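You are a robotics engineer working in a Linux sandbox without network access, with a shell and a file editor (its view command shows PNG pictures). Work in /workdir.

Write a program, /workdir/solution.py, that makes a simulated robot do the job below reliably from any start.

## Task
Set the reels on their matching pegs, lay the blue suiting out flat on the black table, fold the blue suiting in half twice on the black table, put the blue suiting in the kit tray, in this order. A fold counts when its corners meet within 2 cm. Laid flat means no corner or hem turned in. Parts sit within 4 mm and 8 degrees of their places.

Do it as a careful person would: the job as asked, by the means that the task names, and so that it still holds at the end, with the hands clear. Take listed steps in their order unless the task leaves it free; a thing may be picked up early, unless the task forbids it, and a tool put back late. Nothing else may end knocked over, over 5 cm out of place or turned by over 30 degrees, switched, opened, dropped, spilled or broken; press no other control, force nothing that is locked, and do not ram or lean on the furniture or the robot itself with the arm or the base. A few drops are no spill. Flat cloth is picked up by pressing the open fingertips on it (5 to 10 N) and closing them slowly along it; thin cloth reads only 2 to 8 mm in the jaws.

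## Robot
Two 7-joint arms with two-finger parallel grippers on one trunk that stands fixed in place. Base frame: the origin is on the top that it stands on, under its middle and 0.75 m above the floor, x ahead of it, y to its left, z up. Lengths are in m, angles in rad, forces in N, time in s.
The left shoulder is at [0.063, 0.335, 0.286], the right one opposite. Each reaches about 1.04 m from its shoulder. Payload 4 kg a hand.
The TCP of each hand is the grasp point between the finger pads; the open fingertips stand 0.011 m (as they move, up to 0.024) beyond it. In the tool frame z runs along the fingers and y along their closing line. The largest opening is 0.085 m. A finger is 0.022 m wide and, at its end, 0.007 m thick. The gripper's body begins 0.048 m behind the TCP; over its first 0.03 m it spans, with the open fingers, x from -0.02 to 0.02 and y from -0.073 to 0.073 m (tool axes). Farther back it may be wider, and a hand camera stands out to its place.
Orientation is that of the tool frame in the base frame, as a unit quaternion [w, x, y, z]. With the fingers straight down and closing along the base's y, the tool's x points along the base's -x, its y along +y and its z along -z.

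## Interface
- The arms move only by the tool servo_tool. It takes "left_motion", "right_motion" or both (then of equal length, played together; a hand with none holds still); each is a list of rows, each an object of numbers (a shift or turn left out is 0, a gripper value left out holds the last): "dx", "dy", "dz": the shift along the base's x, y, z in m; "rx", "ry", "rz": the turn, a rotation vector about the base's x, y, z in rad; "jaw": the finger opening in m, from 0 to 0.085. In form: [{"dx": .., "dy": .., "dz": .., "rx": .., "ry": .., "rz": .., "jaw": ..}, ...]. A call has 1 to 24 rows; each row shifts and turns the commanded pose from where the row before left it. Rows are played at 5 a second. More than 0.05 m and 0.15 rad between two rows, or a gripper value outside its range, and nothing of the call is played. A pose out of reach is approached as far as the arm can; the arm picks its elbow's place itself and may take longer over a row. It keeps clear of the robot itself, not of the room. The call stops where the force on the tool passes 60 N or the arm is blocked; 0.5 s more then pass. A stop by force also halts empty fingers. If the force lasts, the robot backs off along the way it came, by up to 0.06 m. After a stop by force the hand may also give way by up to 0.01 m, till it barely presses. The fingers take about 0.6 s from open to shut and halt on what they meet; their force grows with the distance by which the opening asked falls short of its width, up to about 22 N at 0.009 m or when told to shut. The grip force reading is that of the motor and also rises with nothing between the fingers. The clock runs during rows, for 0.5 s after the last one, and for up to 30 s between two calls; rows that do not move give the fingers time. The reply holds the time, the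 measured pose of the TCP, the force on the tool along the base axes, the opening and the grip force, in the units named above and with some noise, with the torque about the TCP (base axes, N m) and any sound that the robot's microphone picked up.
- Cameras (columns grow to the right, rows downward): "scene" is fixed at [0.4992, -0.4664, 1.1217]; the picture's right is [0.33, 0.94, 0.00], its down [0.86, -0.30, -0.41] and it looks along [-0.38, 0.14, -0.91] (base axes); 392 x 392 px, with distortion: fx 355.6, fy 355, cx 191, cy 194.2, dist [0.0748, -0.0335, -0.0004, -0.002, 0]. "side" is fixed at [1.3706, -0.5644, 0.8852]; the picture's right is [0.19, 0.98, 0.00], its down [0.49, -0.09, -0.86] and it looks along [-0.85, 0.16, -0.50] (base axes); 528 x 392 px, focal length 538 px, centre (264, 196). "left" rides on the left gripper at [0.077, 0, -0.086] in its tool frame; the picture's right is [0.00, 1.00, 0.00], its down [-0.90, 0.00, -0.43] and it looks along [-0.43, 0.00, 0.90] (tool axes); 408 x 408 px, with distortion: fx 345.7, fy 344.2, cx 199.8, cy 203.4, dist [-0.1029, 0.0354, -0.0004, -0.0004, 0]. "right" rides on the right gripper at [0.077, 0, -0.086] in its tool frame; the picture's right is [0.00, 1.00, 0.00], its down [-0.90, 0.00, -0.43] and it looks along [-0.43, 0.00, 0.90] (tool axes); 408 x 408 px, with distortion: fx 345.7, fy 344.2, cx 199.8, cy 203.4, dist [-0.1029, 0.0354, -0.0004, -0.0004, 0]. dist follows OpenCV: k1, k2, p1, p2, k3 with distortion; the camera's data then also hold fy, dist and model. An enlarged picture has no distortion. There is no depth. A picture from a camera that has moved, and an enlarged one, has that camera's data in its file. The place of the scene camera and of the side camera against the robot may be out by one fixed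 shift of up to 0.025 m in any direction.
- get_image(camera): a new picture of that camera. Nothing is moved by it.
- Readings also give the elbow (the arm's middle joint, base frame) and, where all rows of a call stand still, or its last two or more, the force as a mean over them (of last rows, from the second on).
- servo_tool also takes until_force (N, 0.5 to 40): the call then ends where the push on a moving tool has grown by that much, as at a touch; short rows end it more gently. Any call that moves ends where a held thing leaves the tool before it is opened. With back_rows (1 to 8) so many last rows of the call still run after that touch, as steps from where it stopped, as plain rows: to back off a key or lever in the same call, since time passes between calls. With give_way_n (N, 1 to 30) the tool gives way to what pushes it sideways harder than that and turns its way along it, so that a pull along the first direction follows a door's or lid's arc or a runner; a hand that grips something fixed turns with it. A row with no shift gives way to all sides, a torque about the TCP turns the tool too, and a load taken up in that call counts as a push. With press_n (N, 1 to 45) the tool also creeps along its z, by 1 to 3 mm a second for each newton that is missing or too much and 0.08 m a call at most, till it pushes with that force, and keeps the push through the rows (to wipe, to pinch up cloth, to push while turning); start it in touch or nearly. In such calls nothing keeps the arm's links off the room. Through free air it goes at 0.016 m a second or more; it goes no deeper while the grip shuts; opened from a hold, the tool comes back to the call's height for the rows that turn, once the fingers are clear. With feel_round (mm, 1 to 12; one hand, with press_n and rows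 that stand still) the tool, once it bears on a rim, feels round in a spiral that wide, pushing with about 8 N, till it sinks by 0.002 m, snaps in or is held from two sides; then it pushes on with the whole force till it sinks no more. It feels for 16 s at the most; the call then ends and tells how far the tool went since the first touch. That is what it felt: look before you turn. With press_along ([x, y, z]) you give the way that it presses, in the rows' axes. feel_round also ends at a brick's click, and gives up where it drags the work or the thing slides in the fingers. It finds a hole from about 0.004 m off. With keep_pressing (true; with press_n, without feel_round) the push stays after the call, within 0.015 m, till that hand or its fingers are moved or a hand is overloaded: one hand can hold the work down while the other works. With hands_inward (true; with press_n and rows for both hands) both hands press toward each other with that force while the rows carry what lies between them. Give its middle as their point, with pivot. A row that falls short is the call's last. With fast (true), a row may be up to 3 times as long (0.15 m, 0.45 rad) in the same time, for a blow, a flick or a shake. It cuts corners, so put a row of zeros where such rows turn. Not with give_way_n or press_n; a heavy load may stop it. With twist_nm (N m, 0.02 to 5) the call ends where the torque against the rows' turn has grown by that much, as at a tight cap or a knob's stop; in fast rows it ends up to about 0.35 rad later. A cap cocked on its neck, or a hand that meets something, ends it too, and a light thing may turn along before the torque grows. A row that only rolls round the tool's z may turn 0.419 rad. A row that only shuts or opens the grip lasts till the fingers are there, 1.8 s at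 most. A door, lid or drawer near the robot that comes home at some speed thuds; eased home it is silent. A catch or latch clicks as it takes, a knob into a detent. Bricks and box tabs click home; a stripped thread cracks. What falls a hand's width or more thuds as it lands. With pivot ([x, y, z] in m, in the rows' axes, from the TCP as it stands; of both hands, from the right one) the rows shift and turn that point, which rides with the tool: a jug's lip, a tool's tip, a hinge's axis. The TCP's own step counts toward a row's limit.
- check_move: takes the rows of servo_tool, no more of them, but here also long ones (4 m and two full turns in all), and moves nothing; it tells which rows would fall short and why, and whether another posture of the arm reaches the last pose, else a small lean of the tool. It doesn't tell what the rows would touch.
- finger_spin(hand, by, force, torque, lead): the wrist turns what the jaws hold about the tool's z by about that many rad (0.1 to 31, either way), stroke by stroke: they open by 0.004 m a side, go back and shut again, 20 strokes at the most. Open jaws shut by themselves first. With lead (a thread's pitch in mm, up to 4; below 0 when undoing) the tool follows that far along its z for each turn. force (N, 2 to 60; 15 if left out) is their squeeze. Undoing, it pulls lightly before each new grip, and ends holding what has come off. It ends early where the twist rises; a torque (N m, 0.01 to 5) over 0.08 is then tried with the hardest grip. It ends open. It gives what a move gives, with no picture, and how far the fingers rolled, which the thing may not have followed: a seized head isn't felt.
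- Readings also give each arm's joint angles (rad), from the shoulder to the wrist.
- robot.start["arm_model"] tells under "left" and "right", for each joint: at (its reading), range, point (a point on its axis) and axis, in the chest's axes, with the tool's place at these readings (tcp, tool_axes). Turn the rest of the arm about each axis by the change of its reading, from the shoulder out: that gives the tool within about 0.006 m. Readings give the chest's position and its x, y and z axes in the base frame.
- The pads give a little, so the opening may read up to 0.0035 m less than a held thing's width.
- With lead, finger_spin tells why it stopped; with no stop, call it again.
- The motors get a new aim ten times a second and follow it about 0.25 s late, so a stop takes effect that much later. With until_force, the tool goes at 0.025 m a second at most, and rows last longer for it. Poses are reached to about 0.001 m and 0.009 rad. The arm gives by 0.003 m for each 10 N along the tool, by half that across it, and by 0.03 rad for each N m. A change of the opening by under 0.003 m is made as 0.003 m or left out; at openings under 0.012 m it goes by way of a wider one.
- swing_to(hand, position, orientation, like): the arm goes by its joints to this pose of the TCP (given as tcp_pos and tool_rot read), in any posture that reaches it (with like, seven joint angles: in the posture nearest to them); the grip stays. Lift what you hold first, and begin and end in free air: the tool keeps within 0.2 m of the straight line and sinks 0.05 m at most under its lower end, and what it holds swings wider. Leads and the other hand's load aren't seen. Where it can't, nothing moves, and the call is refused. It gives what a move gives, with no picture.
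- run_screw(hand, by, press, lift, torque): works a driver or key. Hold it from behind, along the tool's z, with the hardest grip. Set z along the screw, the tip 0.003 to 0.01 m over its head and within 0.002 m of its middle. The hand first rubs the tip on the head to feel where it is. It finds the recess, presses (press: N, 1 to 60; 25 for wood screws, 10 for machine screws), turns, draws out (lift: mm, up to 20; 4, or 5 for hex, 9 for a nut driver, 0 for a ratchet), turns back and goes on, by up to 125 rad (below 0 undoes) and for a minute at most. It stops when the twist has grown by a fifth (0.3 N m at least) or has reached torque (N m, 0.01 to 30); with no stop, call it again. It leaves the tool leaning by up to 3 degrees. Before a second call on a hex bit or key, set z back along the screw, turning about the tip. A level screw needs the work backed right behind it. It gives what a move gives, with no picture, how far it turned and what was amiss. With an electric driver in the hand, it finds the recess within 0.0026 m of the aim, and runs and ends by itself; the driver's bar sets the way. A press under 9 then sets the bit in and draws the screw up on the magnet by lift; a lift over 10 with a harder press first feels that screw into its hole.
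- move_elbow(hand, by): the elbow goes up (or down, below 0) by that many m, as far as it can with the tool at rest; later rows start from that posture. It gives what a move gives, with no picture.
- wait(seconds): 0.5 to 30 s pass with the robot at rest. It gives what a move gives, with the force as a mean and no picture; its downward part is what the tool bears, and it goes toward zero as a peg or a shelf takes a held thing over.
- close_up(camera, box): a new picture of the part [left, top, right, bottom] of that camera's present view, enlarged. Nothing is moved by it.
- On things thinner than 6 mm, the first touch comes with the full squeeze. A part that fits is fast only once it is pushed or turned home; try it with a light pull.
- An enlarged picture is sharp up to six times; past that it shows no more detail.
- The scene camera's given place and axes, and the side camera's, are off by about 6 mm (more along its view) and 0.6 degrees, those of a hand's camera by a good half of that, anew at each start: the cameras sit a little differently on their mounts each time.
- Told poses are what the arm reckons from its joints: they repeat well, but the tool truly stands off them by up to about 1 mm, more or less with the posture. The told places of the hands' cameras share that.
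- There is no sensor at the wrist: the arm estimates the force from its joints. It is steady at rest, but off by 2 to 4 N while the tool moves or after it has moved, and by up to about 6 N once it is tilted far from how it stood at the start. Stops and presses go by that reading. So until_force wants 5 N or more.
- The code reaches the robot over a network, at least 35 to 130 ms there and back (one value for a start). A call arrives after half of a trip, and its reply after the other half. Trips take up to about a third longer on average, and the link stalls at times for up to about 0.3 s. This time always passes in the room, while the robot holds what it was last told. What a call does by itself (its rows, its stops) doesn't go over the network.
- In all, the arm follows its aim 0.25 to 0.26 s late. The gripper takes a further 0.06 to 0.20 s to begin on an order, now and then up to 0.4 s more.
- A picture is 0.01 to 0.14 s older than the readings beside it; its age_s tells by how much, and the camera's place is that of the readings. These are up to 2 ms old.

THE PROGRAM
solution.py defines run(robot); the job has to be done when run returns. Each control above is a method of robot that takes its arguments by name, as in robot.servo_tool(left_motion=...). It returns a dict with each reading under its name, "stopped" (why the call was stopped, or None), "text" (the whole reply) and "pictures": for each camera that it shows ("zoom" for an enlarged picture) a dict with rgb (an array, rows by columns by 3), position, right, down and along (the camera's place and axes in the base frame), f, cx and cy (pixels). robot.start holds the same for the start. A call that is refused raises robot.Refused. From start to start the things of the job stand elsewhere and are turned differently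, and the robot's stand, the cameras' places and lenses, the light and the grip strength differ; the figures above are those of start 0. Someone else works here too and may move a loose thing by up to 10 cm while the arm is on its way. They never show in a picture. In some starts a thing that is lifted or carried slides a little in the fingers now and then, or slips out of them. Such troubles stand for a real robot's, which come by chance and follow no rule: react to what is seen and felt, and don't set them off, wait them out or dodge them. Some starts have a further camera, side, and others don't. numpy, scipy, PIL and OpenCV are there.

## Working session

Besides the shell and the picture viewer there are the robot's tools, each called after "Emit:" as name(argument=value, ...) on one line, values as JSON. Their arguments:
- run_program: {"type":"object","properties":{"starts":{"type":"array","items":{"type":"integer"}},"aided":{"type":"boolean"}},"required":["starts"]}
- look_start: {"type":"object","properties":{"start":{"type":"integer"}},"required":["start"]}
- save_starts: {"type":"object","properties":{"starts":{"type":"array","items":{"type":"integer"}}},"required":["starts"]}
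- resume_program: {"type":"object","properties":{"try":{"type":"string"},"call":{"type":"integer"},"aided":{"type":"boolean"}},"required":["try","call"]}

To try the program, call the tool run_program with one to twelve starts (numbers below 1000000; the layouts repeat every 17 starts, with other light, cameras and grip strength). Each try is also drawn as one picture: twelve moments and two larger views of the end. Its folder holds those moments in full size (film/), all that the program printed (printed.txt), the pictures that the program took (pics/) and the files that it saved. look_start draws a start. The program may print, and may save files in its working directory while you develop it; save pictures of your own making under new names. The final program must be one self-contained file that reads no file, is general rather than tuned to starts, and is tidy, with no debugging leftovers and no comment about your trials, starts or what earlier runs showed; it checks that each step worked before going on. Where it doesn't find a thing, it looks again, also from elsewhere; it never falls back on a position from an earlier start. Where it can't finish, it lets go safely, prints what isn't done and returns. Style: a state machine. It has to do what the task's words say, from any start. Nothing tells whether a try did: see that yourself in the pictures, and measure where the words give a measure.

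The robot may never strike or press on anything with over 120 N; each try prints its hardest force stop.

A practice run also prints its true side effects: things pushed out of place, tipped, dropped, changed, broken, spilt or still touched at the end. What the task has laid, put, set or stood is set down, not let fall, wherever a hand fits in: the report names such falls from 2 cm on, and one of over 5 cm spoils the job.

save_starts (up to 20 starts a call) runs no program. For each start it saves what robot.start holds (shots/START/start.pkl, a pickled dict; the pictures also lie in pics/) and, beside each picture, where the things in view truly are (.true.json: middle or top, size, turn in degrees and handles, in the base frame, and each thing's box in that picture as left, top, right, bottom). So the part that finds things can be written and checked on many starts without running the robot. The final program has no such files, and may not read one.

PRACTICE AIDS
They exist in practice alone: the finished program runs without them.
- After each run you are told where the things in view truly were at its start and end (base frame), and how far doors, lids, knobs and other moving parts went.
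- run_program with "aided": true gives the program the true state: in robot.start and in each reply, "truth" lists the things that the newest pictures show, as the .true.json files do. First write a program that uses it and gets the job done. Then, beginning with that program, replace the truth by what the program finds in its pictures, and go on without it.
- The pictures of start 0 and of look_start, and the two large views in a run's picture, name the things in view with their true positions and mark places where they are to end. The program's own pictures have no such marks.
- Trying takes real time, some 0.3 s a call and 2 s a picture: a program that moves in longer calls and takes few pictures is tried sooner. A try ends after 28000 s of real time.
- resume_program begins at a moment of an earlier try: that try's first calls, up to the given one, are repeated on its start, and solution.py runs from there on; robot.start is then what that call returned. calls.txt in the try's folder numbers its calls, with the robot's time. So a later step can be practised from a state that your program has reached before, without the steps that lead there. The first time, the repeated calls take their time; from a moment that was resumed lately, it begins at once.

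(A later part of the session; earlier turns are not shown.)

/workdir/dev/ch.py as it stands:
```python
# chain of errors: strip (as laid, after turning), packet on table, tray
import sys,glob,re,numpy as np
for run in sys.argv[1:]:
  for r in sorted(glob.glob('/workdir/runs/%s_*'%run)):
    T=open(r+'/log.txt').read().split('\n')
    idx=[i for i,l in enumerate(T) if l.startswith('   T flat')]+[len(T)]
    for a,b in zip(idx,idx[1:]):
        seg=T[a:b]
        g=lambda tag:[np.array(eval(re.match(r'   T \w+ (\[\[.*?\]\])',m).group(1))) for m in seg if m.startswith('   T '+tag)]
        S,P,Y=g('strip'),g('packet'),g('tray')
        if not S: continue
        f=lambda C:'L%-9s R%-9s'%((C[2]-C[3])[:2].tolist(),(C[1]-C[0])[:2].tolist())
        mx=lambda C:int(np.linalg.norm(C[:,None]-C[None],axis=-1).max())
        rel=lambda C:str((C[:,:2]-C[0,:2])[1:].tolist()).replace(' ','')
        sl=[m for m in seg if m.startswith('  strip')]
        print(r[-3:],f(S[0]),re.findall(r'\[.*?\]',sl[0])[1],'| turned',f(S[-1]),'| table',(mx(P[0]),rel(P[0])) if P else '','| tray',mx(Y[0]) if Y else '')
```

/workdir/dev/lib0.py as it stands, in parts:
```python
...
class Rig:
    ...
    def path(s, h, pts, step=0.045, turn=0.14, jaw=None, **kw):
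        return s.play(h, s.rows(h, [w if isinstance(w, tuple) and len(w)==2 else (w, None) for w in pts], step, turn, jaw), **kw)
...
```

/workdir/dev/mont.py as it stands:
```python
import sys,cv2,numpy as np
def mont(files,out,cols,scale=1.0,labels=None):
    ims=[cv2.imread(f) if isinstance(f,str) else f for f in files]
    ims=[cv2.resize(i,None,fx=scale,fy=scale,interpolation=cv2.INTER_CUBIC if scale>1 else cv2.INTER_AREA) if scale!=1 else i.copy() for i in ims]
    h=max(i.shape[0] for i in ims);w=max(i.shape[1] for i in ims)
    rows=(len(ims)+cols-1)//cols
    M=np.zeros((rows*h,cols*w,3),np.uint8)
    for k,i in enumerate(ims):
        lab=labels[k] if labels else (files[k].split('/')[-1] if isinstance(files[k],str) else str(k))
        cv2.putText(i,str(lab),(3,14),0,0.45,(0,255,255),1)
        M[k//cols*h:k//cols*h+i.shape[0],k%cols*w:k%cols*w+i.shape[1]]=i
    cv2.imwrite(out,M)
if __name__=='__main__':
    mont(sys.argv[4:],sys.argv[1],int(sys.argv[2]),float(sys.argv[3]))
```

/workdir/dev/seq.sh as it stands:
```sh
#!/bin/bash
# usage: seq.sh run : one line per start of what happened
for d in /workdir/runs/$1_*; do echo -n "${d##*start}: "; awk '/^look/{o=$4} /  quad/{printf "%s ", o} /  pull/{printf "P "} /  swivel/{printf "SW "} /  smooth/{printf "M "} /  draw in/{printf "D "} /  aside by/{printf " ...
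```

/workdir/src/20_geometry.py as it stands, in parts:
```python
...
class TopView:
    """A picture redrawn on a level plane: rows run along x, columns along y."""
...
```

Emit:
run_program(starts=[613,614,615,616,617,618,619,620,621,622,623,624], aided=true)

```text
start 613: the program ran to its end; ended at 467 s after 232 calls; force stops 0; side effects: none; picture: runs/066_start613/film.png
truly, at the start (base frame, m): kit tray middle [0.199, -0.074, 0.02], turned 3.0 degrees; cream thread reel middle [0.252, -0.142, 0.031], turned 3.0 degrees; teal thread reel middle [0.147, -0.139, 0.031], turned 3.0 degrees; orange thread reel middle [0.156, -0.056, 0.031], turned 3.0 degrees; purple thread reel middle [0.254, -0.06, 0.031], turned 3.0 degrees; blue suiting middle [0.022, -0.807, 0.014], its own corners [[-0.07, -0.821, 0.0], [-0.019, -0.708, 0.0], [-0.008, -0.748, 0.003], [0.101, -0.916, 0.0]], 28% lying open; black table top [-0.057, -0.129, 0.0], turned 90.0 degrees; kit tray top [0.2, -0.105, 0.005], turned 3.0 degrees
truly, at the end (base frame, m): kit tray middle [0.199, -0.074, 0.02], turned 3.0 degrees; cream thread reel middle [0.111, 0.034, 0.031], turned 2.0 degrees; teal thread reel middle [0.167, 0.036, 0.031], turned 3.0 degrees; orange thread reel middle [0.222, 0.038, 0.031], turned 3.0 degrees; purple thread reel middle [0.277, 0.041, 0.031], turned 3.0 degrees; blue suiting middle [0.203, -0.107, 0.007], its own corners [[0.281, -0.168, 0.006], [0.281, -0.17, 0.006], [0.276, -0.172, 0.007], [0.28, -0.167, 0.007]], 26% lying open; black table top [-0.057, -0.129, 0.0], turned 90.0 degrees; kit tray top [0.2, -0.105, 0.005], turned 3.0 degrees
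done

start 614: the program ran to its end; ended at 463 s after 235 calls; force stops 0; side effects: none; picture: runs/066_start614/film.png
truly, at the start (base frame, m): kit tray middle [0.221, -0.154, 0.02], turned 89.0 degrees; cream thread reel middle [0.292, -0.105, 0.031], turned 89.0 degrees; teal thread reel middle [0.283, -0.21, 0.031], turned 89.0 degrees; orange thread reel middle [0.201, -0.196, 0.031], turned 89.0 degrees; purple thread reel middle [0.21, -0.098, 0.031], turned 89.0 degrees; blue suiting middle [0.09, -0.758, 0.013], its own corners [[0.03, -0.821, 0.004], [0.01, -0.695, 0.014], [0.05, -0.722, 0.02], [0.215, -0.829, 0.0]], 32% lying open; black table top [-0.057, -0.129, 0.0], turned 90.0 degrees; kit tray top [0.252, -0.155, 0.005], turned 89.0 degrees
truly, at the end (base frame, m): kit tray middle [0.221, -0.154, 0.02], turned 90.0 degrees; cream thread reel middle [0.108, -0.236, 0.031], turned 90.0 degrees; teal thread reel middle [0.109, -0.181, 0.031], turned 89.0 degrees; orange thread reel middle [0.109, -0.127, 0.031], turned 89.0 degrees; purple thread reel middle [0.109, -0.071, 0.031], turned 89.0 degrees; blue suiting middle [0.251, -0.159, 0.007], its own corners [[0.326, -0.226, 0.006], [0.327, -0.227, 0.007], [0.327, -0.22, 0.007], [0.317, -0.225, 0.007]], 27% lying open; black table top [-0.057, -0.129, 0.0], turned 90.0 degrees; kit tray top [0.252, -0.155, 0.005], turned 90.0 degrees
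done

start 615: the program ran to its end; ended at 407 s after 198 calls; force stops 0; side effects: none; picture: runs/066_start615/film.png
truly, at the start (base frame, m): kit tray middle [0.226, -0.1, 0.02], turned 172.0 degrees; cream thread reel middle [0.186, -0.023, 0.031], turned 172.0 degrees; teal thread reel middle [0.289, -0.047, 0.031], turned 172.0 degrees; orange thread reel middle [0.264, -0.126, 0.031], turned 172.0 degrees; purple thread reel middle [0.169, -0.104, 0.031], turned 172.0 degrees; blue suiting middle [0.095, -0.826, 0.014], its own corners [[0.006, -0.848, 0.002], [0.021, -0.738, 0.0], [0.055, -0.762, 0.001], [0.211, -0.891, 0.0]], 29% lying open; black table top [-0.057, -0.129, 0.0], turned 90.0 degrees; kit tray top [0.23, -0.07, 0.005], turned 172.0 degrees
truly, at the end (base frame, m): kit tray middle [0.226, -0.1, 0.02], turned 172.0 degrees; cream thread reel middle [0.291, -0.223, 0.031], turned 172.0 degrees; teal thread reel middle [0.237, -0.214, 0.031], turned 172.0 degrees; orange thread reel middle [0.183, -0.207, 0.031], turned 172.0 degrees; purple thread reel middle [0.127, -0.199, 0.031], turned 172.0 degrees; blue suiting middle [0.231, -0.072, 0.007], its own corners [[0.302, -0.143, 0.006], [0.298, -0.145, 0.006], [0.291, -0.149, 0.005], [0.3, -0.139, 0.007]], 26% lying open; black table top [-0.057, -0.129, 0.0], turned 90.0 degrees; kit tray top [0.23, -0.07, 0.005], turned 172.0 degrees
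done

start 616: the program ran to its end; ended at 406 s after 200 calls; force stops 0; side effects: none; picture: runs/066_start616/film.png
truly, at the start (base frame, m): kit tray middle [0.22, -0.07, 0.02], turned -2.0 degrees; cream thread reel middle [0.268, -0.142, 0.031], turned -2.0 degrees; teal thread reel middle [0.163, -0.131, 0.031], turned -2.0 degrees; orange thread reel middle [0.179, -0.049, 0.031], turned -2.0 degrees; purple thread reel middle [0.277, -0.06, 0.031], turned -2.0 degrees; blue suiting middle [0.092, -0.765, 0.012], its own corners [[0.01, -0.77, 0.0], [0.044, -0.674, 0.0], [0.104, -0.668, 0.036], [0.184, -0.881, 0.0]], 37% lying open; black table top [-0.057, -0.129, 0.0], turned 90.0 degrees; kit tray top [0.219, -0.101, 0.005], turned -2.0 degrees
truly, at the end (base frame, m): kit tray middle [0.22, -0.07, 0.02], turned -2.0 degrees; cream thread reel middle [0.141, 0.045, 0.031], turned -2.0 degrees; teal thread reel middle [0.196, 0.042, 0.031], turned -2.0 degrees; orange thread reel middle [0.251, 0.041, 0.031], turned -2.0 degrees; purple thread reel middle [0.306, 0.039, 0.031], turned -2.0 degrees; blue suiting middle [0.219, -0.104, 0.007], its own corners [[0.297, -0.166, 0.006], [0.292, -0.17, 0.005], [0.292, -0.169, 0.007], [0.297, -0.163, 0.006]], 27% lying open; black table top [-0.057, -0.129, 0.0], turned 90.0 degrees; kit tray top [0.219, -0.101, 0.005], turned -2.0 degrees
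done

start 617: the program ran to its end; ended at 484 s after 242 calls; force stops 0; side effects: none; picture: runs/066_start617/film.png
truly, at the start (base frame, m): kit tray middle [0.237, -0.074, 0.02], turned 9.0 degrees; cream thread reel middle [0.297, -0.135, 0.031], turned 9.0 degrees; teal thread reel middle [0.193, -0.144, 0.031], turned 9.0 degrees; orange thread reel middle [0.192, -0.061, 0.031], turned 9.0 degrees; purple thread reel middle [0.29, -0.053, 0.031], turned 9.0 degrees; blue suiting middle [0.078, -0.795, 0.015], its own corners [[-0.015, -0.844, 0.019], [0.003, -0.724, 0.018], [0.042, -0.719, 0.0], [0.184, -0.871, 0.0]], 29% lying open; black table top [-0.057, -0.128, 0.0], turned 90.0 degrees; kit tray top [0.242, -0.104, 0.005], turned 9.0 degrees
truly, at the end (base frame, m): kit tray middle [0.237, -0.074, 0.02], turned 9.0 degrees; cream thread reel middle [0.138, 0.023, 0.031], turned 9.0 degrees; teal thread reel middle [0.192, 0.032, 0.031], turned 9.0 degrees; orange thread reel middle [0.246, 0.041, 0.031], turned 10.0 degrees; purple thread reel middle [0.3, 0.05, 0.031], turned 9.0 degrees; blue suiting middle [0.246, -0.111, 0.009], its own corners [[0.326, -0.159, 0.007], [0.334, -0.152, 0.005], [0.335, -0.151, 0.006], [0.332, -0.147, 0.007]], 25% lying open; black table top [-0.057, -0.128, 0.0], turned 90.0 degrees; kit tray top [0.242, -0.104, 0.005], turned 9.0 degrees
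done

start 618: the program ran to its end; ended at 405 s after 194 calls; force stops 0; side effects: none; picture: runs/066_start618/film.png
truly, at the start (base frame, m): kit tray middle [0.183, -0.093, 0.02], turned 179.0 degrees; cream thread reel middle [0.134, -0.022, 0.031], turned 179.0 degrees; teal thread reel middle [0.239, -0.032, 0.031], turned 179.0 degrees; orange thread reel middle [0.224, -0.114, 0.031], turned 179.0 degrees; purple thread reel middle [0.126, -0.104, 0.031], turned 179.0 degrees; blue suiting middle [0.062, -0.809, 0.013], its own corners [[-0.023, -0.846, 0.0], [0.011, -0.722, 0.0], [0.031, -0.721, 0.002], [0.159, -0.913, 0.0]], 33% lying open; black table top [-0.057, -0.228, 0.0], turned 90.0 degrees; kit tray top [0.183, -0.063, 0.005], turned 179.0 degrees
truly, at the end (base frame, m): kit tray middle [0.183, -0.093, 0.02], turned 179.0 degrees; cream thread reel middle [0.262, -0.207, 0.031], turned 178.0 degrees; teal thread reel middle [0.207, -0.206, 0.031], turned 179.0 degrees; orange thread reel middle [0.153, -0.204, 0.031], turned 179.0 degrees; purple thread reel middle [0.098, -0.203, 0.031], turned 178.0 degrees; blue suiting middle [0.183, -0.068, 0.007], its own corners [[0.258, -0.135, 0.007], [0.257, -0.137, 0.005], [0.25, -0.136, 0.007], [0.259, -0.125, 0.006]], 26% lying open; black table top [-0.057, -0.228, 0.0], turned 90.0 degrees; kit tray top [0.183, -0.063, 0.005], turned 179.0 degrees
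done

start 619: the program ran to its end; ended at 410 s after 212 calls; force stops 0; side effects: none; picture: runs/066_start619/film.png
truly, at the start (base frame, m): kit tray middle [0.19, -0.018, 0.02], turned -174.0 degrees; cream thread reel middle [0.133, 0.046, 0.031], turned -174.0 degrees; teal thread reel middle [0.238, 0.05, 0.031], turned -174.0 degrees; orange thread reel middle [0.234, -0.033, 0.031], turned -174.0 degrees; purple thread reel middle [0.136, -0.036, 0.031], turned -174.0 degrees; blue suiting middle [0.013, -0.764, 0.014], its own corners [[-0.054, -0.803, 0.0], [-0.077, -0.708, 0.022], [-0.044, -0.712, 0.002], [0.14, -0.829, 0.0]], 29% lying open; kit tray top [0.187, 0.012, 0.005], turned -174.0 degrees
truly, at the end (base frame, m): kit tray middle [0.191, -0.018, 0.02], turned -174.0 degrees; cream thread reel middle [0.285, -0.12, 0.031], turned -174.0 degrees; teal thread reel middle [0.23, -0.127, 0.031], turned -173.0 degrees; orange thread reel middle [0.176, -0.133, 0.031], turned -174.0 degrees; purple thread reel middle [0.122, -0.138, 0.031], turned -174.0 degrees; blue suiting middle [0.192, 0.002, 0.007], its own corners [[0.277, -0.049, 0.005], [0.275, -0.05, 0.006], [0.279, -0.05, 0.007], [0.27, -0.052, 0.007]], 26% lying open; black table top [-0.057, -0.129, 0.0], turned 90.0 degrees; kit tray top [0.187, 0.012, 0.005], turned -174.0 degrees
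done

start 620: the program ran to its end; ended at 1013 s after 483 calls; force stops 1, the hardest at 60 N; side effects: none; picture: runs/066_start620/film.png
truly, at the start (base frame, m): kit tray middle [0.21, -0.091, 0.02], turned 165.0 degrees; cream thread reel middle [0.181, -0.01, 0.031], turned 165.0 degrees; teal thread reel middle [0.28, -0.045, 0.031], turned 165.0 degrees; orange thread reel middle [0.246, -0.121, 0.031], turned 165.0 degrees; purple thread reel middle [0.153, -0.088, 0.031], turned 165.0 degrees; blue suiting middle [0.03, -0.778, 0.014], its own corners [[-0.055, -0.815, 0.008], [-0.048, -0.7, 0.02], [-0.013, -0.707, 0.0], [0.144, -0.828, 0.0]], 27% lying open; black table top [-0.057, -0.128, 0.0], turned 90.0 degrees; kit tray top [0.218, -0.061, 0.005], turned 165.0 degrees
truly, at the end (base frame, m): kit tray middle [0.21, -0.091, 0.02], turned 165.0 degrees; cream thread reel middle [0.26, -0.22, 0.031], turned 165.0 degrees; teal thread reel middle [0.207, -0.206, 0.031], turned 165.0 degrees; orange thread reel middle [0.154, -0.191, 0.031], turned 165.0 degrees; purple thread reel middle [0.101, -0.176, 0.031], turned 165.0 degrees; blue suiting middle [0.256, -0.5, 0.001], its own corners [[0.111, -0.571, 0.002], [0.403, -0.564, -0.01], [0.403, -0.563, -0.011], [0.112, -0.579, 0.0]], 50% lying open; black table top [-0.057, -0.128, 0.0], turned 90.0 degrees; kit tray top [0.218, -0.061, 0.005], turned 165.0 degrees
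spread: stopped in row 2 (left hand): the held thing left the tool; the commanded pose is now the measured one
not done: fold it twice; put it in the tray

start 621: the program ran to its end; ended at 406 s after 198 calls; force stops 0; side effects: none; picture: runs/066_start621/film.png
truly, at the start (base frame, m): kit tray middle [0.235, -0.069, 0.02], turned -8.0 degrees; cream thread reel middle [0.274, -0.146, 0.031], turned -8.0 degrees; teal thread reel middle [0.171, -0.122, 0.031], turned -8.0 degrees; orange thread reel middle [0.196, -0.043, 0.031], turned -8.0 degrees; purple thread reel middle [0.292, -0.065, 0.031], turned -8.0 degrees; blue suiting middle [0.091, -0.721, 0.015], its own corners [[0.005, -0.743, 0.01], [0.025, -0.647, 0.023], [0.046, -0.659, 0.004], [0.211, -0.792, 0.0]], 28% lying open; black table top [-0.057, -0.129, 0.0], turned 90.0 degrees; kit tray top [0.231, -0.099, 0.005], turned -8.0 degrees
truly, at the end (base frame, m): kit tray middle [0.235, -0.069, 0.02], turned -8.0 degrees; cream thread reel middle [0.17, 0.055, 0.031], turned -8.0 degrees; teal thread reel middle [0.224, 0.046, 0.031], turned -9.0 degrees; orange thread reel middle [0.279, 0.038, 0.031], turned -9.0 degrees; purple thread reel middle [0.334, 0.03, 0.031], turned -9.0 degrees; blue suiting middle [0.233, -0.102, 0.007], its own corners [[0.3, -0.177, 0.005], [0.297, -0.175, 0.006], [0.301, -0.175, 0.007], [0.283, -0.165, 0.013]], 26% lying open; black table top [-0.057, -0.129, 0.0], turned 90.0 degrees; kit tray top [0.231, -0.099, 0.005], turned -8.0 degrees
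done

start 622: the program ran to its end; ended at 474 s after 236 calls; force stops 0; side effects: none; picture: runs/066_start622/film.png
truly, at the start (base frame, m): kit tray middle [0.232, -0.001, 0.02], turned 5.0 degrees; cream thread reel middle [0.289, -0.066, 0.031], turned 5.0 degrees; teal thread reel middle [0.183, -0.068, 0.031], turned 5.0 degrees; orange thread reel middle [0.189, 0.015, 0.031], turned 5.0 degrees; purple thread reel middle [0.287, 0.016, 0.031], turned 5.0 degrees; blue suiting middle [0.02, -0.748, 0.014], its own corners [[-0.062, -0.771, 0.0], [-0.028, -0.649, 0.0], [-0.01, -0.704, 0.012], [0.107, -0.856, 0.0]], 30% lying open; black table top [-0.057, -0.129, 0.0], turned 90.0 degrees; kit tray top [0.235, -0.032, 0.005], turned 5.0 degrees
truly, at the end (base frame, m): kit tray middle [0.233, -0.001, 0.02], turned 5.0 degrees; cream thread reel middle [0.141, 0.103, 0.031], turned 5.0 degrees; teal thread reel middle [0.195, 0.108, 0.031], turned 5.0 degrees; orange thread reel middle [0.251, 0.113, 0.031], turned 5.0 degrees; purple thread reel middle [0.304, 0.117, 0.031], turned 5.0 degrees; blue suiting middle [0.237, -0.035, 0.007], its own corners [[0.323, -0.089, 0.01], [0.322, -0.091, 0.005], [0.316, -0.088, 0.009], [0.321, -0.075, 0.006]], 27% lying open; black table top [-0.057, -0.129, 0.0], turned 90.0 degrees; kit tray top [0.235, -0.032, 0.005], turned 5.0 degrees
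done

start 623: the program ran to its end; ended at 547 s after 256 calls; force stops 0; side effects: none; picture: runs/066_start623/film.png
truly, at the start (base frame, m): kit tray middle [0.227, -0.012, 0.02], turned -4.0 degrees; cream thread reel middle [0.271, -0.086, 0.031], turned -4.0 degrees; teal thread reel middle [0.167, -0.07, 0.031], turned -4.0 degrees; orange thread reel middle [0.187, 0.011, 0.031], turned -4.0 degrees; purple thread reel middle [0.284, -0.005, 0.031], turned -4.0 degrees; blue suiting middle [0.1, -0.777, 0.016], its own corners [[0.012, -0.791, 0.001], [0.039, -0.688, 0.0], [0.064, -0.714, 0.003], [0.182, -0.885, 0.003]], 27% lying open; black table top [-0.057, -0.129, 0.0], turned 90.0 degrees; kit tray top [0.225, -0.043, 0.005], turned -4.0 degrees
truly, at the end (base frame, m): kit tray middle [0.227, -0.012, 0.02], turned -5.0 degrees; cream thread reel middle [0.154, 0.106, 0.031], turned -5.0 degrees; teal thread reel middle [0.209, 0.102, 0.031], turned -5.0 degrees; orange thread reel middle [0.263, 0.097, 0.031], turned -4.0 degrees; purple thread reel middle [0.318, 0.093, 0.031], turned -4.0 degrees; blue suiting middle [0.226, -0.047, 0.007], its own corners [[0.3, -0.115, 0.005], [0.299, -0.114, 0.006], [0.301, -0.113, 0.006], [0.289, -0.117, 0.007]], 26% lying open; black table top [-0.057, -0.129, 0.0], turned 90.0 degrees; kit tray top [0.225, -0.043, 0.005], turned -5.0 degrees
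smooth: the right hand fell short of its pose
done

start 624: the program ran to its end; ended at 423 s after 209 calls; force stops 0; side effects: none; picture: runs/066_start624/film.png
truly, at the start (base frame, m): kit tray middle [0.235, -0.017, 0.02], turned -169.0 degrees; cream thread reel middle [0.173, 0.042, 0.031], turned -169.0 degrees; teal thread reel middle [0.277, 0.054, 0.031], turned -169.0 degrees; orange thread reel middle [0.28, -0.029, 0.031], turned -169.0 degrees; purple thread reel middle [0.182, -0.039, 0.031], turned -169.0 degrees; blue suiting middle [0.078, -0.797, 0.014], its own corners [[-0.003, -0.819, 0.0], [0.004, -0.716, 0.0], [0.021, -0.757, 0.008], [0.194, -0.855, 0.0]], 28% lying open; black table top [-0.057, -0.129, 0.0], turned 90.0 degrees; kit tray top [0.229, 0.013, 0.005], turned -169.0 degrees
truly, at the end (base frame, m): kit tray middle [0.235, -0.017, 0.02], turned -169.0 degrees; cream thread reel middle [0.337, -0.111, 0.031], turned -169.0 degrees; teal thread reel middle [0.284, -0.122, 0.031], turned -169.0 degrees; orange thread reel middle [0.229, -0.132, 0.031], turned -169.0 degrees; purple thread reel middle [0.175, -0.142, 0.031], turned -169.0 degrees; blue suiting middle [0.231, 0.007, 0.007], its own corners [[0.319, -0.041, 0.006], [0.317, -0.043, 0.005], [0.312, -0.039, 0.007], [0.319, -0.031, 0.007]], 27% lying open; black table top [-0.057, -0.129, 0.0], turned 90.0 degrees; kit tray top [0.229, 0.013, 0.005], turned -169.0 degrees
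done
```

```bash
cd /workdir && cp -r src src_bak_066 && bash dev/seq.sh 066; python dev/ch.py 066 | sed 's/0\.00//g; s/0\.0//g'; python dev/f6.py 066; grep -v "^look\|^in hand" runs/066_start620/log.txt | grep -v "^   T \(open\|gripped\|hang\|back\|look\|laid\|pushed\)" | cut -c1-230
```

```text
613: 0.28 P 0.44 s 0.69 W 0.98 M 0.98 FLAT R [-12 -7 1] L [4 -4 1] D pk6 t=467.0
614: 0.32 P 0.86 W 0.94 s 1.0 A 0.99 FLAT R [-10 2 2] L [6 -5 0] D pk9 t=463.3
615: 0.29 P 0.8 W 0.99 FLAT R [-2 -4 1] L [9 -4 0] pk14 t=406.7
616: 0.37 P 0.55 s 0.99 FLAT R [-3 -1 1] L [5 -1 0] pk9 t=406.4
617: 0.29 P D 0.92 s 0.88 SW 0.87 W 1.0 FLAT D R [-4 -7 0] L [11 -5 5] pk12 t=484.2
618: 0.33 P 0.82 W 0.99 FLAT R [-3 -5 1] L [12 -6 0] pk13 t=405.2
619: 0.29 P 0.75 s 0.99 A 0.99 FLAT R [0 -4 1] L [2 -3 1] pk6 t=409.9
620: 0.27 P 0.48 s 0.77 SW D 0.79 W 0.98 A 0.98 A 0.98 FLAT D R [-8 -4 1] L [18 -8 0] pk20 P 0.32 s 0.48 s D 0.7 SW 0.65 A 0.69 s 0.39 s 0.7 <spread: stopped in row 2 (left hand): the he> 0.67 s 0.97 M 0.97 M 0.97 A 0.97 FLAT R [-8 -1 2] L [1 1 1] t=1013.0
621: 0.28 P 0.49 s 1.0 FLAT R [2 -4 1] L [-7 -14 8] pk20 t=406.3
622: 0.3 P 0.86 W 0.96 A 0.98 M 0.99 A 0.98 M 0.98 A 0.99 FLAT R [-3 -5 1] L [12 -7 7] pk17 t=473.9
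623: 0.27 P 0.72 s 0.98 A 0.99 A 0.98 M <smooth: the right hand fell short of its pos> 0.98 W 0.99 A 0.99 M 0.99 FLAT R [-9 -8 0] L [5 -8 0] pk10 t=546.5
624: 0.28 P 0.56 s 0.98 FLAT R [-8 -3 1] L [8 -6 1] D pk13 t=422.8
613 L[4, -4]   R[-12, -7] [1, 3, 5] | turned L[-5, -5]  R[-8, 12]  | table (6, '[[-1,-3],[-2,-2],[2,2]]') | tray 6
614 L[6, -5]   R[-10, 2]  [5, 2, 2] | turned L[-5, -7]  R[-3, 10]  | table (9, '[[1,2],[-4,3],[4,8]]') | tray 11
615 L[9, -4]   R[-2, -4]  [7, 4, 4] | turned L[-4, -11] R[-3, 1]   | table (14, '[[-2,-1],[-6,-7],[1,5]]') | tray 13
616 L[5, -1]   R[-3, -1]  [4, 3, 3] | turned L[0, -6]   R[-1, 5]   | table (9, '[[-3,-2],[-1,2],[2,6]]') | tray 8
617 L[11, -5]  R[-4, -7]  [5, 4, 4] | turned L[-4, -13] R[-6, 2]   | table (12, '[[0,-1],[-5,-3],[0,8]]') | tray 13
618 L[12, -6]  R[-3, -5]  [7, 3, ] | turned L[-4, -13] R[-6, 4]   | table (13, '[[-1,-2],[-4,0],[3,11]]') | tray 14
619 L[2, -3]   R[0, -4]   [2, 2, 2] | turned L[-4, -1]  R[-6, 0]   | table (6, '[[3,-1],[-1,0],[5,-1]]') | tray 9
620 L[18, -8]  R[-8, -4]  [6, 6, 5] | turned L[-4, -18] R[-7, 8]   | table (20, '[[-3,-1],[-7,-6],[2,12]]') | tray 23
620 L[1, 1]    R[-8, -1]  [5, 2, 6] | turned L[0, 0]    R[-2, 9]   | table  | tray 
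621 L[-7, -14] R[2, -4]   [3, 2, 3] | turned L[-15, 7]  R[-5, 2]   | table (20, '[[4,-1],[-10,11],[5,1]]') | tray 22
622 L[12, -7]  R[-3, -5]  [6, 6, 5] | turned L[-6, -13] R[-8, 8]   | table (17, '[[-1,-2],[-3,4],[0,15]]') | tray 16
623 L[5, -8]   R[-9, -8]  [8, 3, 6] | turned L[-8, -6]  R[-10, 8]  | table (10, '[[2,-2],[-5,-2],[5,1]]') | tray 12
624 L[8, -6]   R[-8, -3]  [8, 5, 5] | turned L[-5, -9]  R[-4, 5]   | table (13, '[[-1,-1],[-2,5],[5,11]]') | tray 12
613 shear  -6 len 290 286 | grip x 18 24 | hang z  14  23 dx -41 -43 dy -15  -5 | x  10 -18 z   0   0 y -22 -20; x  -4 -30 z   0   0 y -20 -18; L [ 4 -4] R [-12  -7]
614 shear  -7 len 295 287 | grip x 23 1 | hang z  18  16 dx -28 -32 dy  -1  -9 | x -27 -25 z   0   0 y   0  -9; L [ 6 -5] R [-10   2]
615 shear  -4 len 285 292 | grip x 22 22 | hang z  26  15 dx -44 -40 dy  -6   0 | x -14 -23 z   0   0 y  -3 -10; L [ 9 -4] R [-2 -4]
616 shear  -7 len 289 292 | grip x 19 21 | hang z  18  14 dx  13  51 dy  -4   2 | x -22   1 z   0   0 y  11   7; L [ 5 -1] R [-3 -1]
617 shear  -5 len 289 298 | grip x 17 20 | hang z  11   8 dx -13 -18 dy  -2  -1 | x  10   9 z  -6 -12 y  -3  -2; x  -8  -1 z   0   0 y  -1  -1; L [12 -5] R [-3 -7]
618 shear   0 len 292 296 | grip x 23 22 | hang z  18  20 dx -40 -54 dy  -2   4 | x -23 -25 z   0   0 y  -1  -6; L [12 -6] R [-3 -5]
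619 shear   1 len 295 291 | grip x 20 20 | hang z  14   9 dx  12  18 dy   7   8 | x  11  13 z  -8  -5 y   7   5; x  -8  -3 z   0   0 y   9   6; L [ 2 -3] R [ 0 -4]
620 shear -14 len 285 294 | grip x 19 24 | hang z  15  15 dx -19 -22 dy -19 -13 | x   3 -20 z   0   0 y -24 -22; x  -2 -23 z   0   0 y -23 -21; L [19 -7] R [-8 -5]
620 shear -11 len 292 277 | grip x 16 15 | hang z  16  13 dx  40   4 dy -13   5 | x  15   0 z -19 -27 y  -1   3; x   2   8 z   2  -4 y   1   4; x -22 -12 z   0   0 y   2   3; L [1 1] R [-8 -1]
621 shear   3 len 285 297 | grip x 10 22 | hang z  18   9 dx  22  41 dy  23  10 | x -16   4 z   0   0 y  28  14; L [ -7 -14] R [ 2 -4]
622 shear  -6 len 286 294 | grip x 23 24 | hang z  18  15 dx   4   5 dy -15  -3 | x -31 -31 z   0   0 y  -4  -4; L [12 -7] R [-3 -5]
623 shear   1 len 295 288 | grip x 19 23 | hang z  14  18 dx  34  18 dy   2  -1 | x   5 -24 z  -1   0 y -13 -16; L [ 5 -8] R [-9 -8]
624 shear  -5 len 291 291 | grip x 11 23 | hang z   9  16 dx  18  20 dy -11 -15 | x   8 -15 z  -1   0 y -17 -23; x  -4 -24 z   0   0 y -14 -21; L [ 8 -6] R [-8 -3]
  untwist right False [-0.36, 0.44, 1.03, 1.17, -0.08, 1.8, -1.79] [-0.69, 0.34, 0.43, 1.16, 0.13, 1.8, -2.01] [-0.0, -0.0, -0.0, 0.0, -0.001, 0.002]
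  quad [0.204, 0.147, 0.143, 0.128] 0.025 dents [] area 0.266 margin 0.134 False
  pull [0.0019]
  quad [0.175, 0.248, 0.177, 0.321] 0.017 dents [] area 0.473 margin 0.027 False
  pair score 0.57 hem 0.75 [0.6, 1.0] False best 0.57 facing [-1.0, -0.2] stalls 0 left [0.183, -0.538] [74.0, 38.0]
  spread [0.0029, 0.0017] span 0.161 False t 134.6
  back [-0.147, 0.0]
  quad [0.294, 0.298, 0.326, 0.155] 0.023 dents [] area 0.761 margin -0.034 False
  swivel -65.0
  draw in 0.002
  quad [0.277, 0.28, 0.212, 0.291] 0.003 dents [] area 0.768 margin 0.008 False
  pair score 1.267 hem 0.96 [1.0, 1.0] True best 1.267 facing [-1.0, -0.2] stalls 0 left [0.068, -0.529] [50.0, 46.0]
  spread [0.0017, 0.0017] span 0.226 True t 210.0
  back [-0.097, 0.001]
  quad [0.297, 0.285, 0.297, 0.287] 0.003 dents [([0.05, -0.47], 0.012)] area 0.96 margin 0.012 True
  aside by -0.113
  quad [0.297, 0.291, 0.285, 0.292] 0.002 dents [] area 0.963 margin 0.009 True
  aside by 0.087
  quad [0.294, 0.293, 0.287, 0.291] 0.002 dents [] area 0.959 margin 0.007 True
  FLAT
   T flat [[74, -788, 0], [367, -758, 0], [340, -467, 0], [57, -506, 0]] open 0.98 top 0.01 seen-true [[-1, 2], [-5, 1], [-1, -4], [0, 0]]
  edge [0.38, 0.3763, 0.3756] 281.0
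  felt True 0.3797 seen 0.3763 [-1.0, 1.6, -0.1] 289.3
  hem {'left': [396.0, -419.0], 'right': [398.0, -706.0]}
  gaps [0.0017, 0.0017] [[2.4, 3.6, 0.2], [-4.4, -5.6, 3.2]] 320.7
  hem {'left': [383.0, -437.0], 'right': [359.0, -727.0]}
  hem {'left': [378.0, -436.0], 'right': [356.0, -727.0]}
  aside -0.031 345.0 [[1.1, 0.5, 0.0], [-3.1, -3.1, 2.1]]
   T left [[373, -734, 0], [365, -739, 1], [388, -447, -4], [369, -440, 0]] open 0.52 top 0.015 R [-8, -5, 1] L [19, -7, -4]
  draw in 0.011
   T strip [[343, -732, 0], [335, -736, 1], [355, -448, 0], [337, -440, 0]] open 0.51 top 0.015 R [-8, -4, 1] L [18, -8, 0]
  strip [0.148, 0.289, 0.149, 0.301] [0.006, 0.006, 0.005] 0.494
   T strip [[71, -612, 0], [64, -604, 0], [356, -578, 0], [360, -560, 0]] open 0.51 top 0.015 R [-7, 8, 0] L [-4, -18, 0]
  strip [0.291, 0.148, 0.295, 0.149] [0.007, 0.004, 0.004] 0.491
  hem {'left': [396.0, -421.0], 'right': [400.0, -568.0]}
  gaps [0.0017, 0.0017] [[2.1, 1.0, 1.4], [-4.1, -3.9, 6.1]] 411.5
  hem {'left': [348.0, -418.0], 'right': [354.0, -557.0]}
  aside 0.005 429.8 [[-1.4, -0.6, 0.5], [-4.0, -1.3, 1.2]]
   T left [[359, -553, 1], [356, -554, 0], [352, -559, 0], [361, -541, 2]] open 0.27 top 0.018 rel [[2, -1, 0], [-1, -2, -1], [-5, -7, -1], [4, 11, 1]] max 20
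   T packet [[359, -553, 1], [356, -554, 0], [352, -559, 0], [361, -541, 2]] open 0.27 top 0.018 rel [[2, -1, 0], [-1, -2, -1], [-5, -7, -1], [4, 11, 1]] max 20
  packet [0.15, 0.154, 0.147, 0.146] [0.008, 0.002, 0.006] 0.256 t 443.5
  hem {'right': [402.0, -563.0]}
  gaps [0.0029] [[-6.0, -4.1, 5.2]] 489.8
   T carried [[137, -106, 180], [140, -105, 175], [139, -107, 168], [135, -94, 186]] open 0.1 top 0.187 rel [[-1, -3, 3], [2, -2, -2], [1, -4, -9], [-3, 9, 9]] max 22
  force [-2.6, -1.8, -0.3]
   T left [[280, -142, 7], [277, -142, 5], [267, -147, 5], [284, -131, 7]] open 0.25 top 0.026 rel [[3, -2, 1], [0, -2, -1], [-10, -6, -1], [7, 10, 1]] max 23
   T tray [[280, -142, 7], [277, -142, 5], [267, -147, 5], [284, -131, 7]] open 0.25 top 0.026 rel [[3, -2, 1], [0, -2, -1], [-10, -6, -1], [7, 10, 1]] max 23
  in tray [-0.001, -0.001] [0.155, 0.145, 0.137, 0.139] [0.01, 0.003, 0.013] 0.234 t 524.2
   T tray [[280, -142, 7], [277, -142, 5], [267, -147, 5], [284, -131, 7]] open 0.25 top 0.026 rel [[3, -2, 1], [0, -2, -1], [-10, -6, -1], [7, 10, 1]] max 23
  in tray [0.001, -0.002] [0.154, 0.146, 0.138, 0.139] [0.009, 0.004, 0.008] 0.236 t 524.2
   T tray [[280, -142, 7], [277, -142, 5], [267, -147, 5], [284, -131, 7]] open 0.25 top 0.026 rel [[3, -2, 1], [0, -2, -1], [-10, -6, -1], [7, 10, 1]] max 23
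  in tray [-0.002, -0.002] [0.155, 0.145, 0.137, 0.138] [0.01, 0.004, 0.014] 0.235 t 524.2
   T tray [[280, -142, 7], [277, -142, 5], [267, -147, 5], [284, -131, 7]] open 0.25 top 0.026 rel [[3, -2, 1], [0, -2, -1], [-10, -6, -1], [7, 10, 1]] max 23
  in tray [0.001, -0.002] [0.155, 0.145, 0.136, 0.14] [0.01, 0.004, 0.013] 0.234 t 536.6
  pull [0.0019]
  quad [0.314, 0.121, 0.189, 0.165] 0.012 dents [] area 0.314 margin 0.04 False
  pair score 0.267 hem 0.58 [0.0, 0.3] False best 0.267 facing [0.8, -0.6] stalls 0 left [0.303, -0.455] [74.0, 30.0]
  spread [0.0031, 0.0029] span 0.228 False t 592.6
  quad [0.21, 0.311, 0.211, 0.172] 0.009 dents [] area 0.473 margin 0.007 False
  pair score 0.584 hem 0.9 [0.5, 0.8] False best 0.614 facing [1.0, 0.1] stalls 0 left [0.334, -0.476] [90.0, 30.0]
  spread [0.0067, 0.0108] span 0.232 False t 624.7
  back [-0.105, 0.0]
  draw in 0.037
  quad [0.292, 0.285, 0.347, 0.116] 0.005 dents [] area 0.673 margin -0.007 False
  swivel -59.0
  quad [0.305, 0.351, 0.094, 0.259] 0.024 dents [] area 0.62 margin -0.035 False
  aside by 0.05
  quad [0.288, 0.341, 0.124, 0.282] 0.004 dents [] area 0.664 margin -0.036 False
  pair score 1.244 hem 0.94 [1.0, 1.0] True best 1.244 facing [-1.0, -0.3] stalls 0 left [0.068, -0.52] [50.0, 38.0]
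  spread [0.0029, 0.0019] span 0.256 False t 714.9
  back [-0.054, -0.005]
  quad [0.298, 0.102, 0.271, 0.157] 0.026 dents [] area 0.383 margin -0.013 False
  pair score 0.342 hem 0.87 [0.0, 1.0] False best 0.342 facing [0.7, -0.7] stalls 1 left [0.341, -0.485] [82.0, 38.0]
  spread [0.0017, 0.0017] span 0.181 False t 762.3
  quad [0.262, 0.244, 0.208, 0.303] 0.006 dents [] area 0.693 margin 0.01 False
  pair score 0.693 hem 0.71 [0.9, 1.0] False best 0.693 facing [-1.0, 0.1] stalls 2 left [0.188, -0.432] [82.0, 22.0]
spread: stopped in row 2 (left hand): the held thing left the tool; the commanded pose is now the measured one 786.6
   T trouble [[340, -450, 8], [165, -415, 0], [136, -698, 0], [330, -670, 0]] open 0.66 top 0.023 
  quad [0.255, 0.266, 0.177, 0.294] 0.007 dents [] area 0.66 margin 0.016 False
  pair score 0.437 hem 0.43 [0.5, 0.4] False best 0.495 facing [-1.0, 0.0] stalls 3 left [0.193, -0.436] [82.0, 22.0]
  spread [0.0019, 0.0019] span 0.253 False t 810.9
  back [-0.209, -0.042]
  quad [0.3, 0.284, 0.29, 0.284] 0.003 dents [([-0.0, -0.75], 0.015)] area 0.951 margin 0.024 True
  smooth [-0.0, -0.747] 0.015 [-0.89, -0.45] [117.0, 0.0, 3.0]
  quad [0.298, 0.283, 0.29, 0.286] 0.003 dents [([-0.0, -0.75], 0.011)] area 0.95 margin 0.024 True
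  smooth [-0.0, -0.749] 0.011 [-0.9, -0.43] [115.0, 0.0, 3.0]
  quad [0.296, 0.283, 0.291, 0.286] 0.003 dents [] area 0.949 margin 0.024 True
  aside by 0.06
  quad [0.285, 0.289, 0.291, 0.292] 0.003 dents [] area 0.949 margin 0.024 True
  FLAT
   T flat [[32, -716, 10], [309, -739, 7], [348, -454, 0], [56, -432, 0]] open 0.97 top 0.01 seen-true [[-2, 1], [2, -4], [2, -4], [2, 2]]
  edge [0.3797, 0.38, 0.3794] 897.3
  hem {'left': [398.0, -420.0], 'right': [396.0, -710.0]}
  gaps [0.0012, 0.0017] [[3.2, 2.6, 2.2], [-4.2, -4.3, 3.4]] 924.9
  hem {'left': [392.0, -418.0], 'right': [389.0, -707.0]}
  hem {'left': [384.0, -415.0], 'right': [385.0, -705.0]}
  hem {'left': [360.0, -414.0], 'right': [365.0, -705.0]}
  aside 0.001 953.1 [[0.9, 2.6, 1.1], [-2.7, -3.8, 1.3]]
   T left [[373, -705, 0], [365, -706, 2], [358, -413, 1], [357, -414, 0]] open 0.51 top 0.013 R [-8, -1, 2] L [1, 1, 1]
   T strip [[373, -705, 0], [365, -706, 2], [358, -413, 1], [357, -414, 0]] open 0.51 top 0.013 R [-8, -1, 2] L [1, 1, 1]
  strip [0.147, 0.292, 0.149, 0.297] [0.005, 0.002, 0.006] 0.494
   T strip [[66, -608, 0], [64, -599, 2], [359, -582, 1], [359, -582, 0]] open 0.51 top 0.013 R [-2, 9, 2] L [0, 0, 1]
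  strip [0.293, 0.146, 0.291, 0.144] [0.005, 0.004, 0.009] 0.485
  hem {'left': [401.0, -420.0], 'right': [401.0, -569.0]}
  gaps [0.0019, 0.0019] [[2.1, 1.3, 4.1], [-4.9, -3.9, 5.7]] 1007.9
{'locate_tray': 1, 'survey_tray': 4, 'take_reel': 4, 'set_reel': 4, 'judge_spread': 21, 'pull_open': 2, 'spread': 8, 'draw_back': 5, 'swivel': 2, 'draw_in': 3, 'smooth': 3, 'move_aside': 4, 'gauge_camera': 2, 'feel_edge': 1, 'push
```

```bash
cd /workdir && cat > dev/cz.py <<'EOF'
import sys,pickle,glob,re
sys.path.insert(0,'/workdir/dev')
from mont import mont
exec(''.join(open(f).read() for f in sorted(glob.glob('/workdir/src/*.py'))))
ims=[];lab=[]
for r in sorted(glob.glob('/workdir/runs/%s_*'%sys.argv[1])):
    L=pickle.load(open(r+'/log.pkl','rb'))
    e=[e for e in L if e['tag']=='corner'][0]
    C=np.array([t for t in e['truth'] if t['name']=='blue suiting'][0]['own_corners'])
    v=TopView(e['pic'],C.mean(0)[:2]+[-0.012,0.012],0.075,0.002,0.00023)
    im=np.ascontiguousarray((255*(np.clip(v.rgb/np.percentile(v.rgb,99),0,1))**0.8).astype(np.uint8)[...,::-1])
    for c in C: cv2.circle(im,tuple(int(a) for a in ((c[:2]-v.origin)/v.step)[::-1]),2,(255,0,255),-1)
    ims.append(im); lab.append(r[-3:])
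mont(ims,'/workdir/view/a.png',4,1.0,lab)
EOF
python dev/cz.py 066
```

```text
(no output)
```

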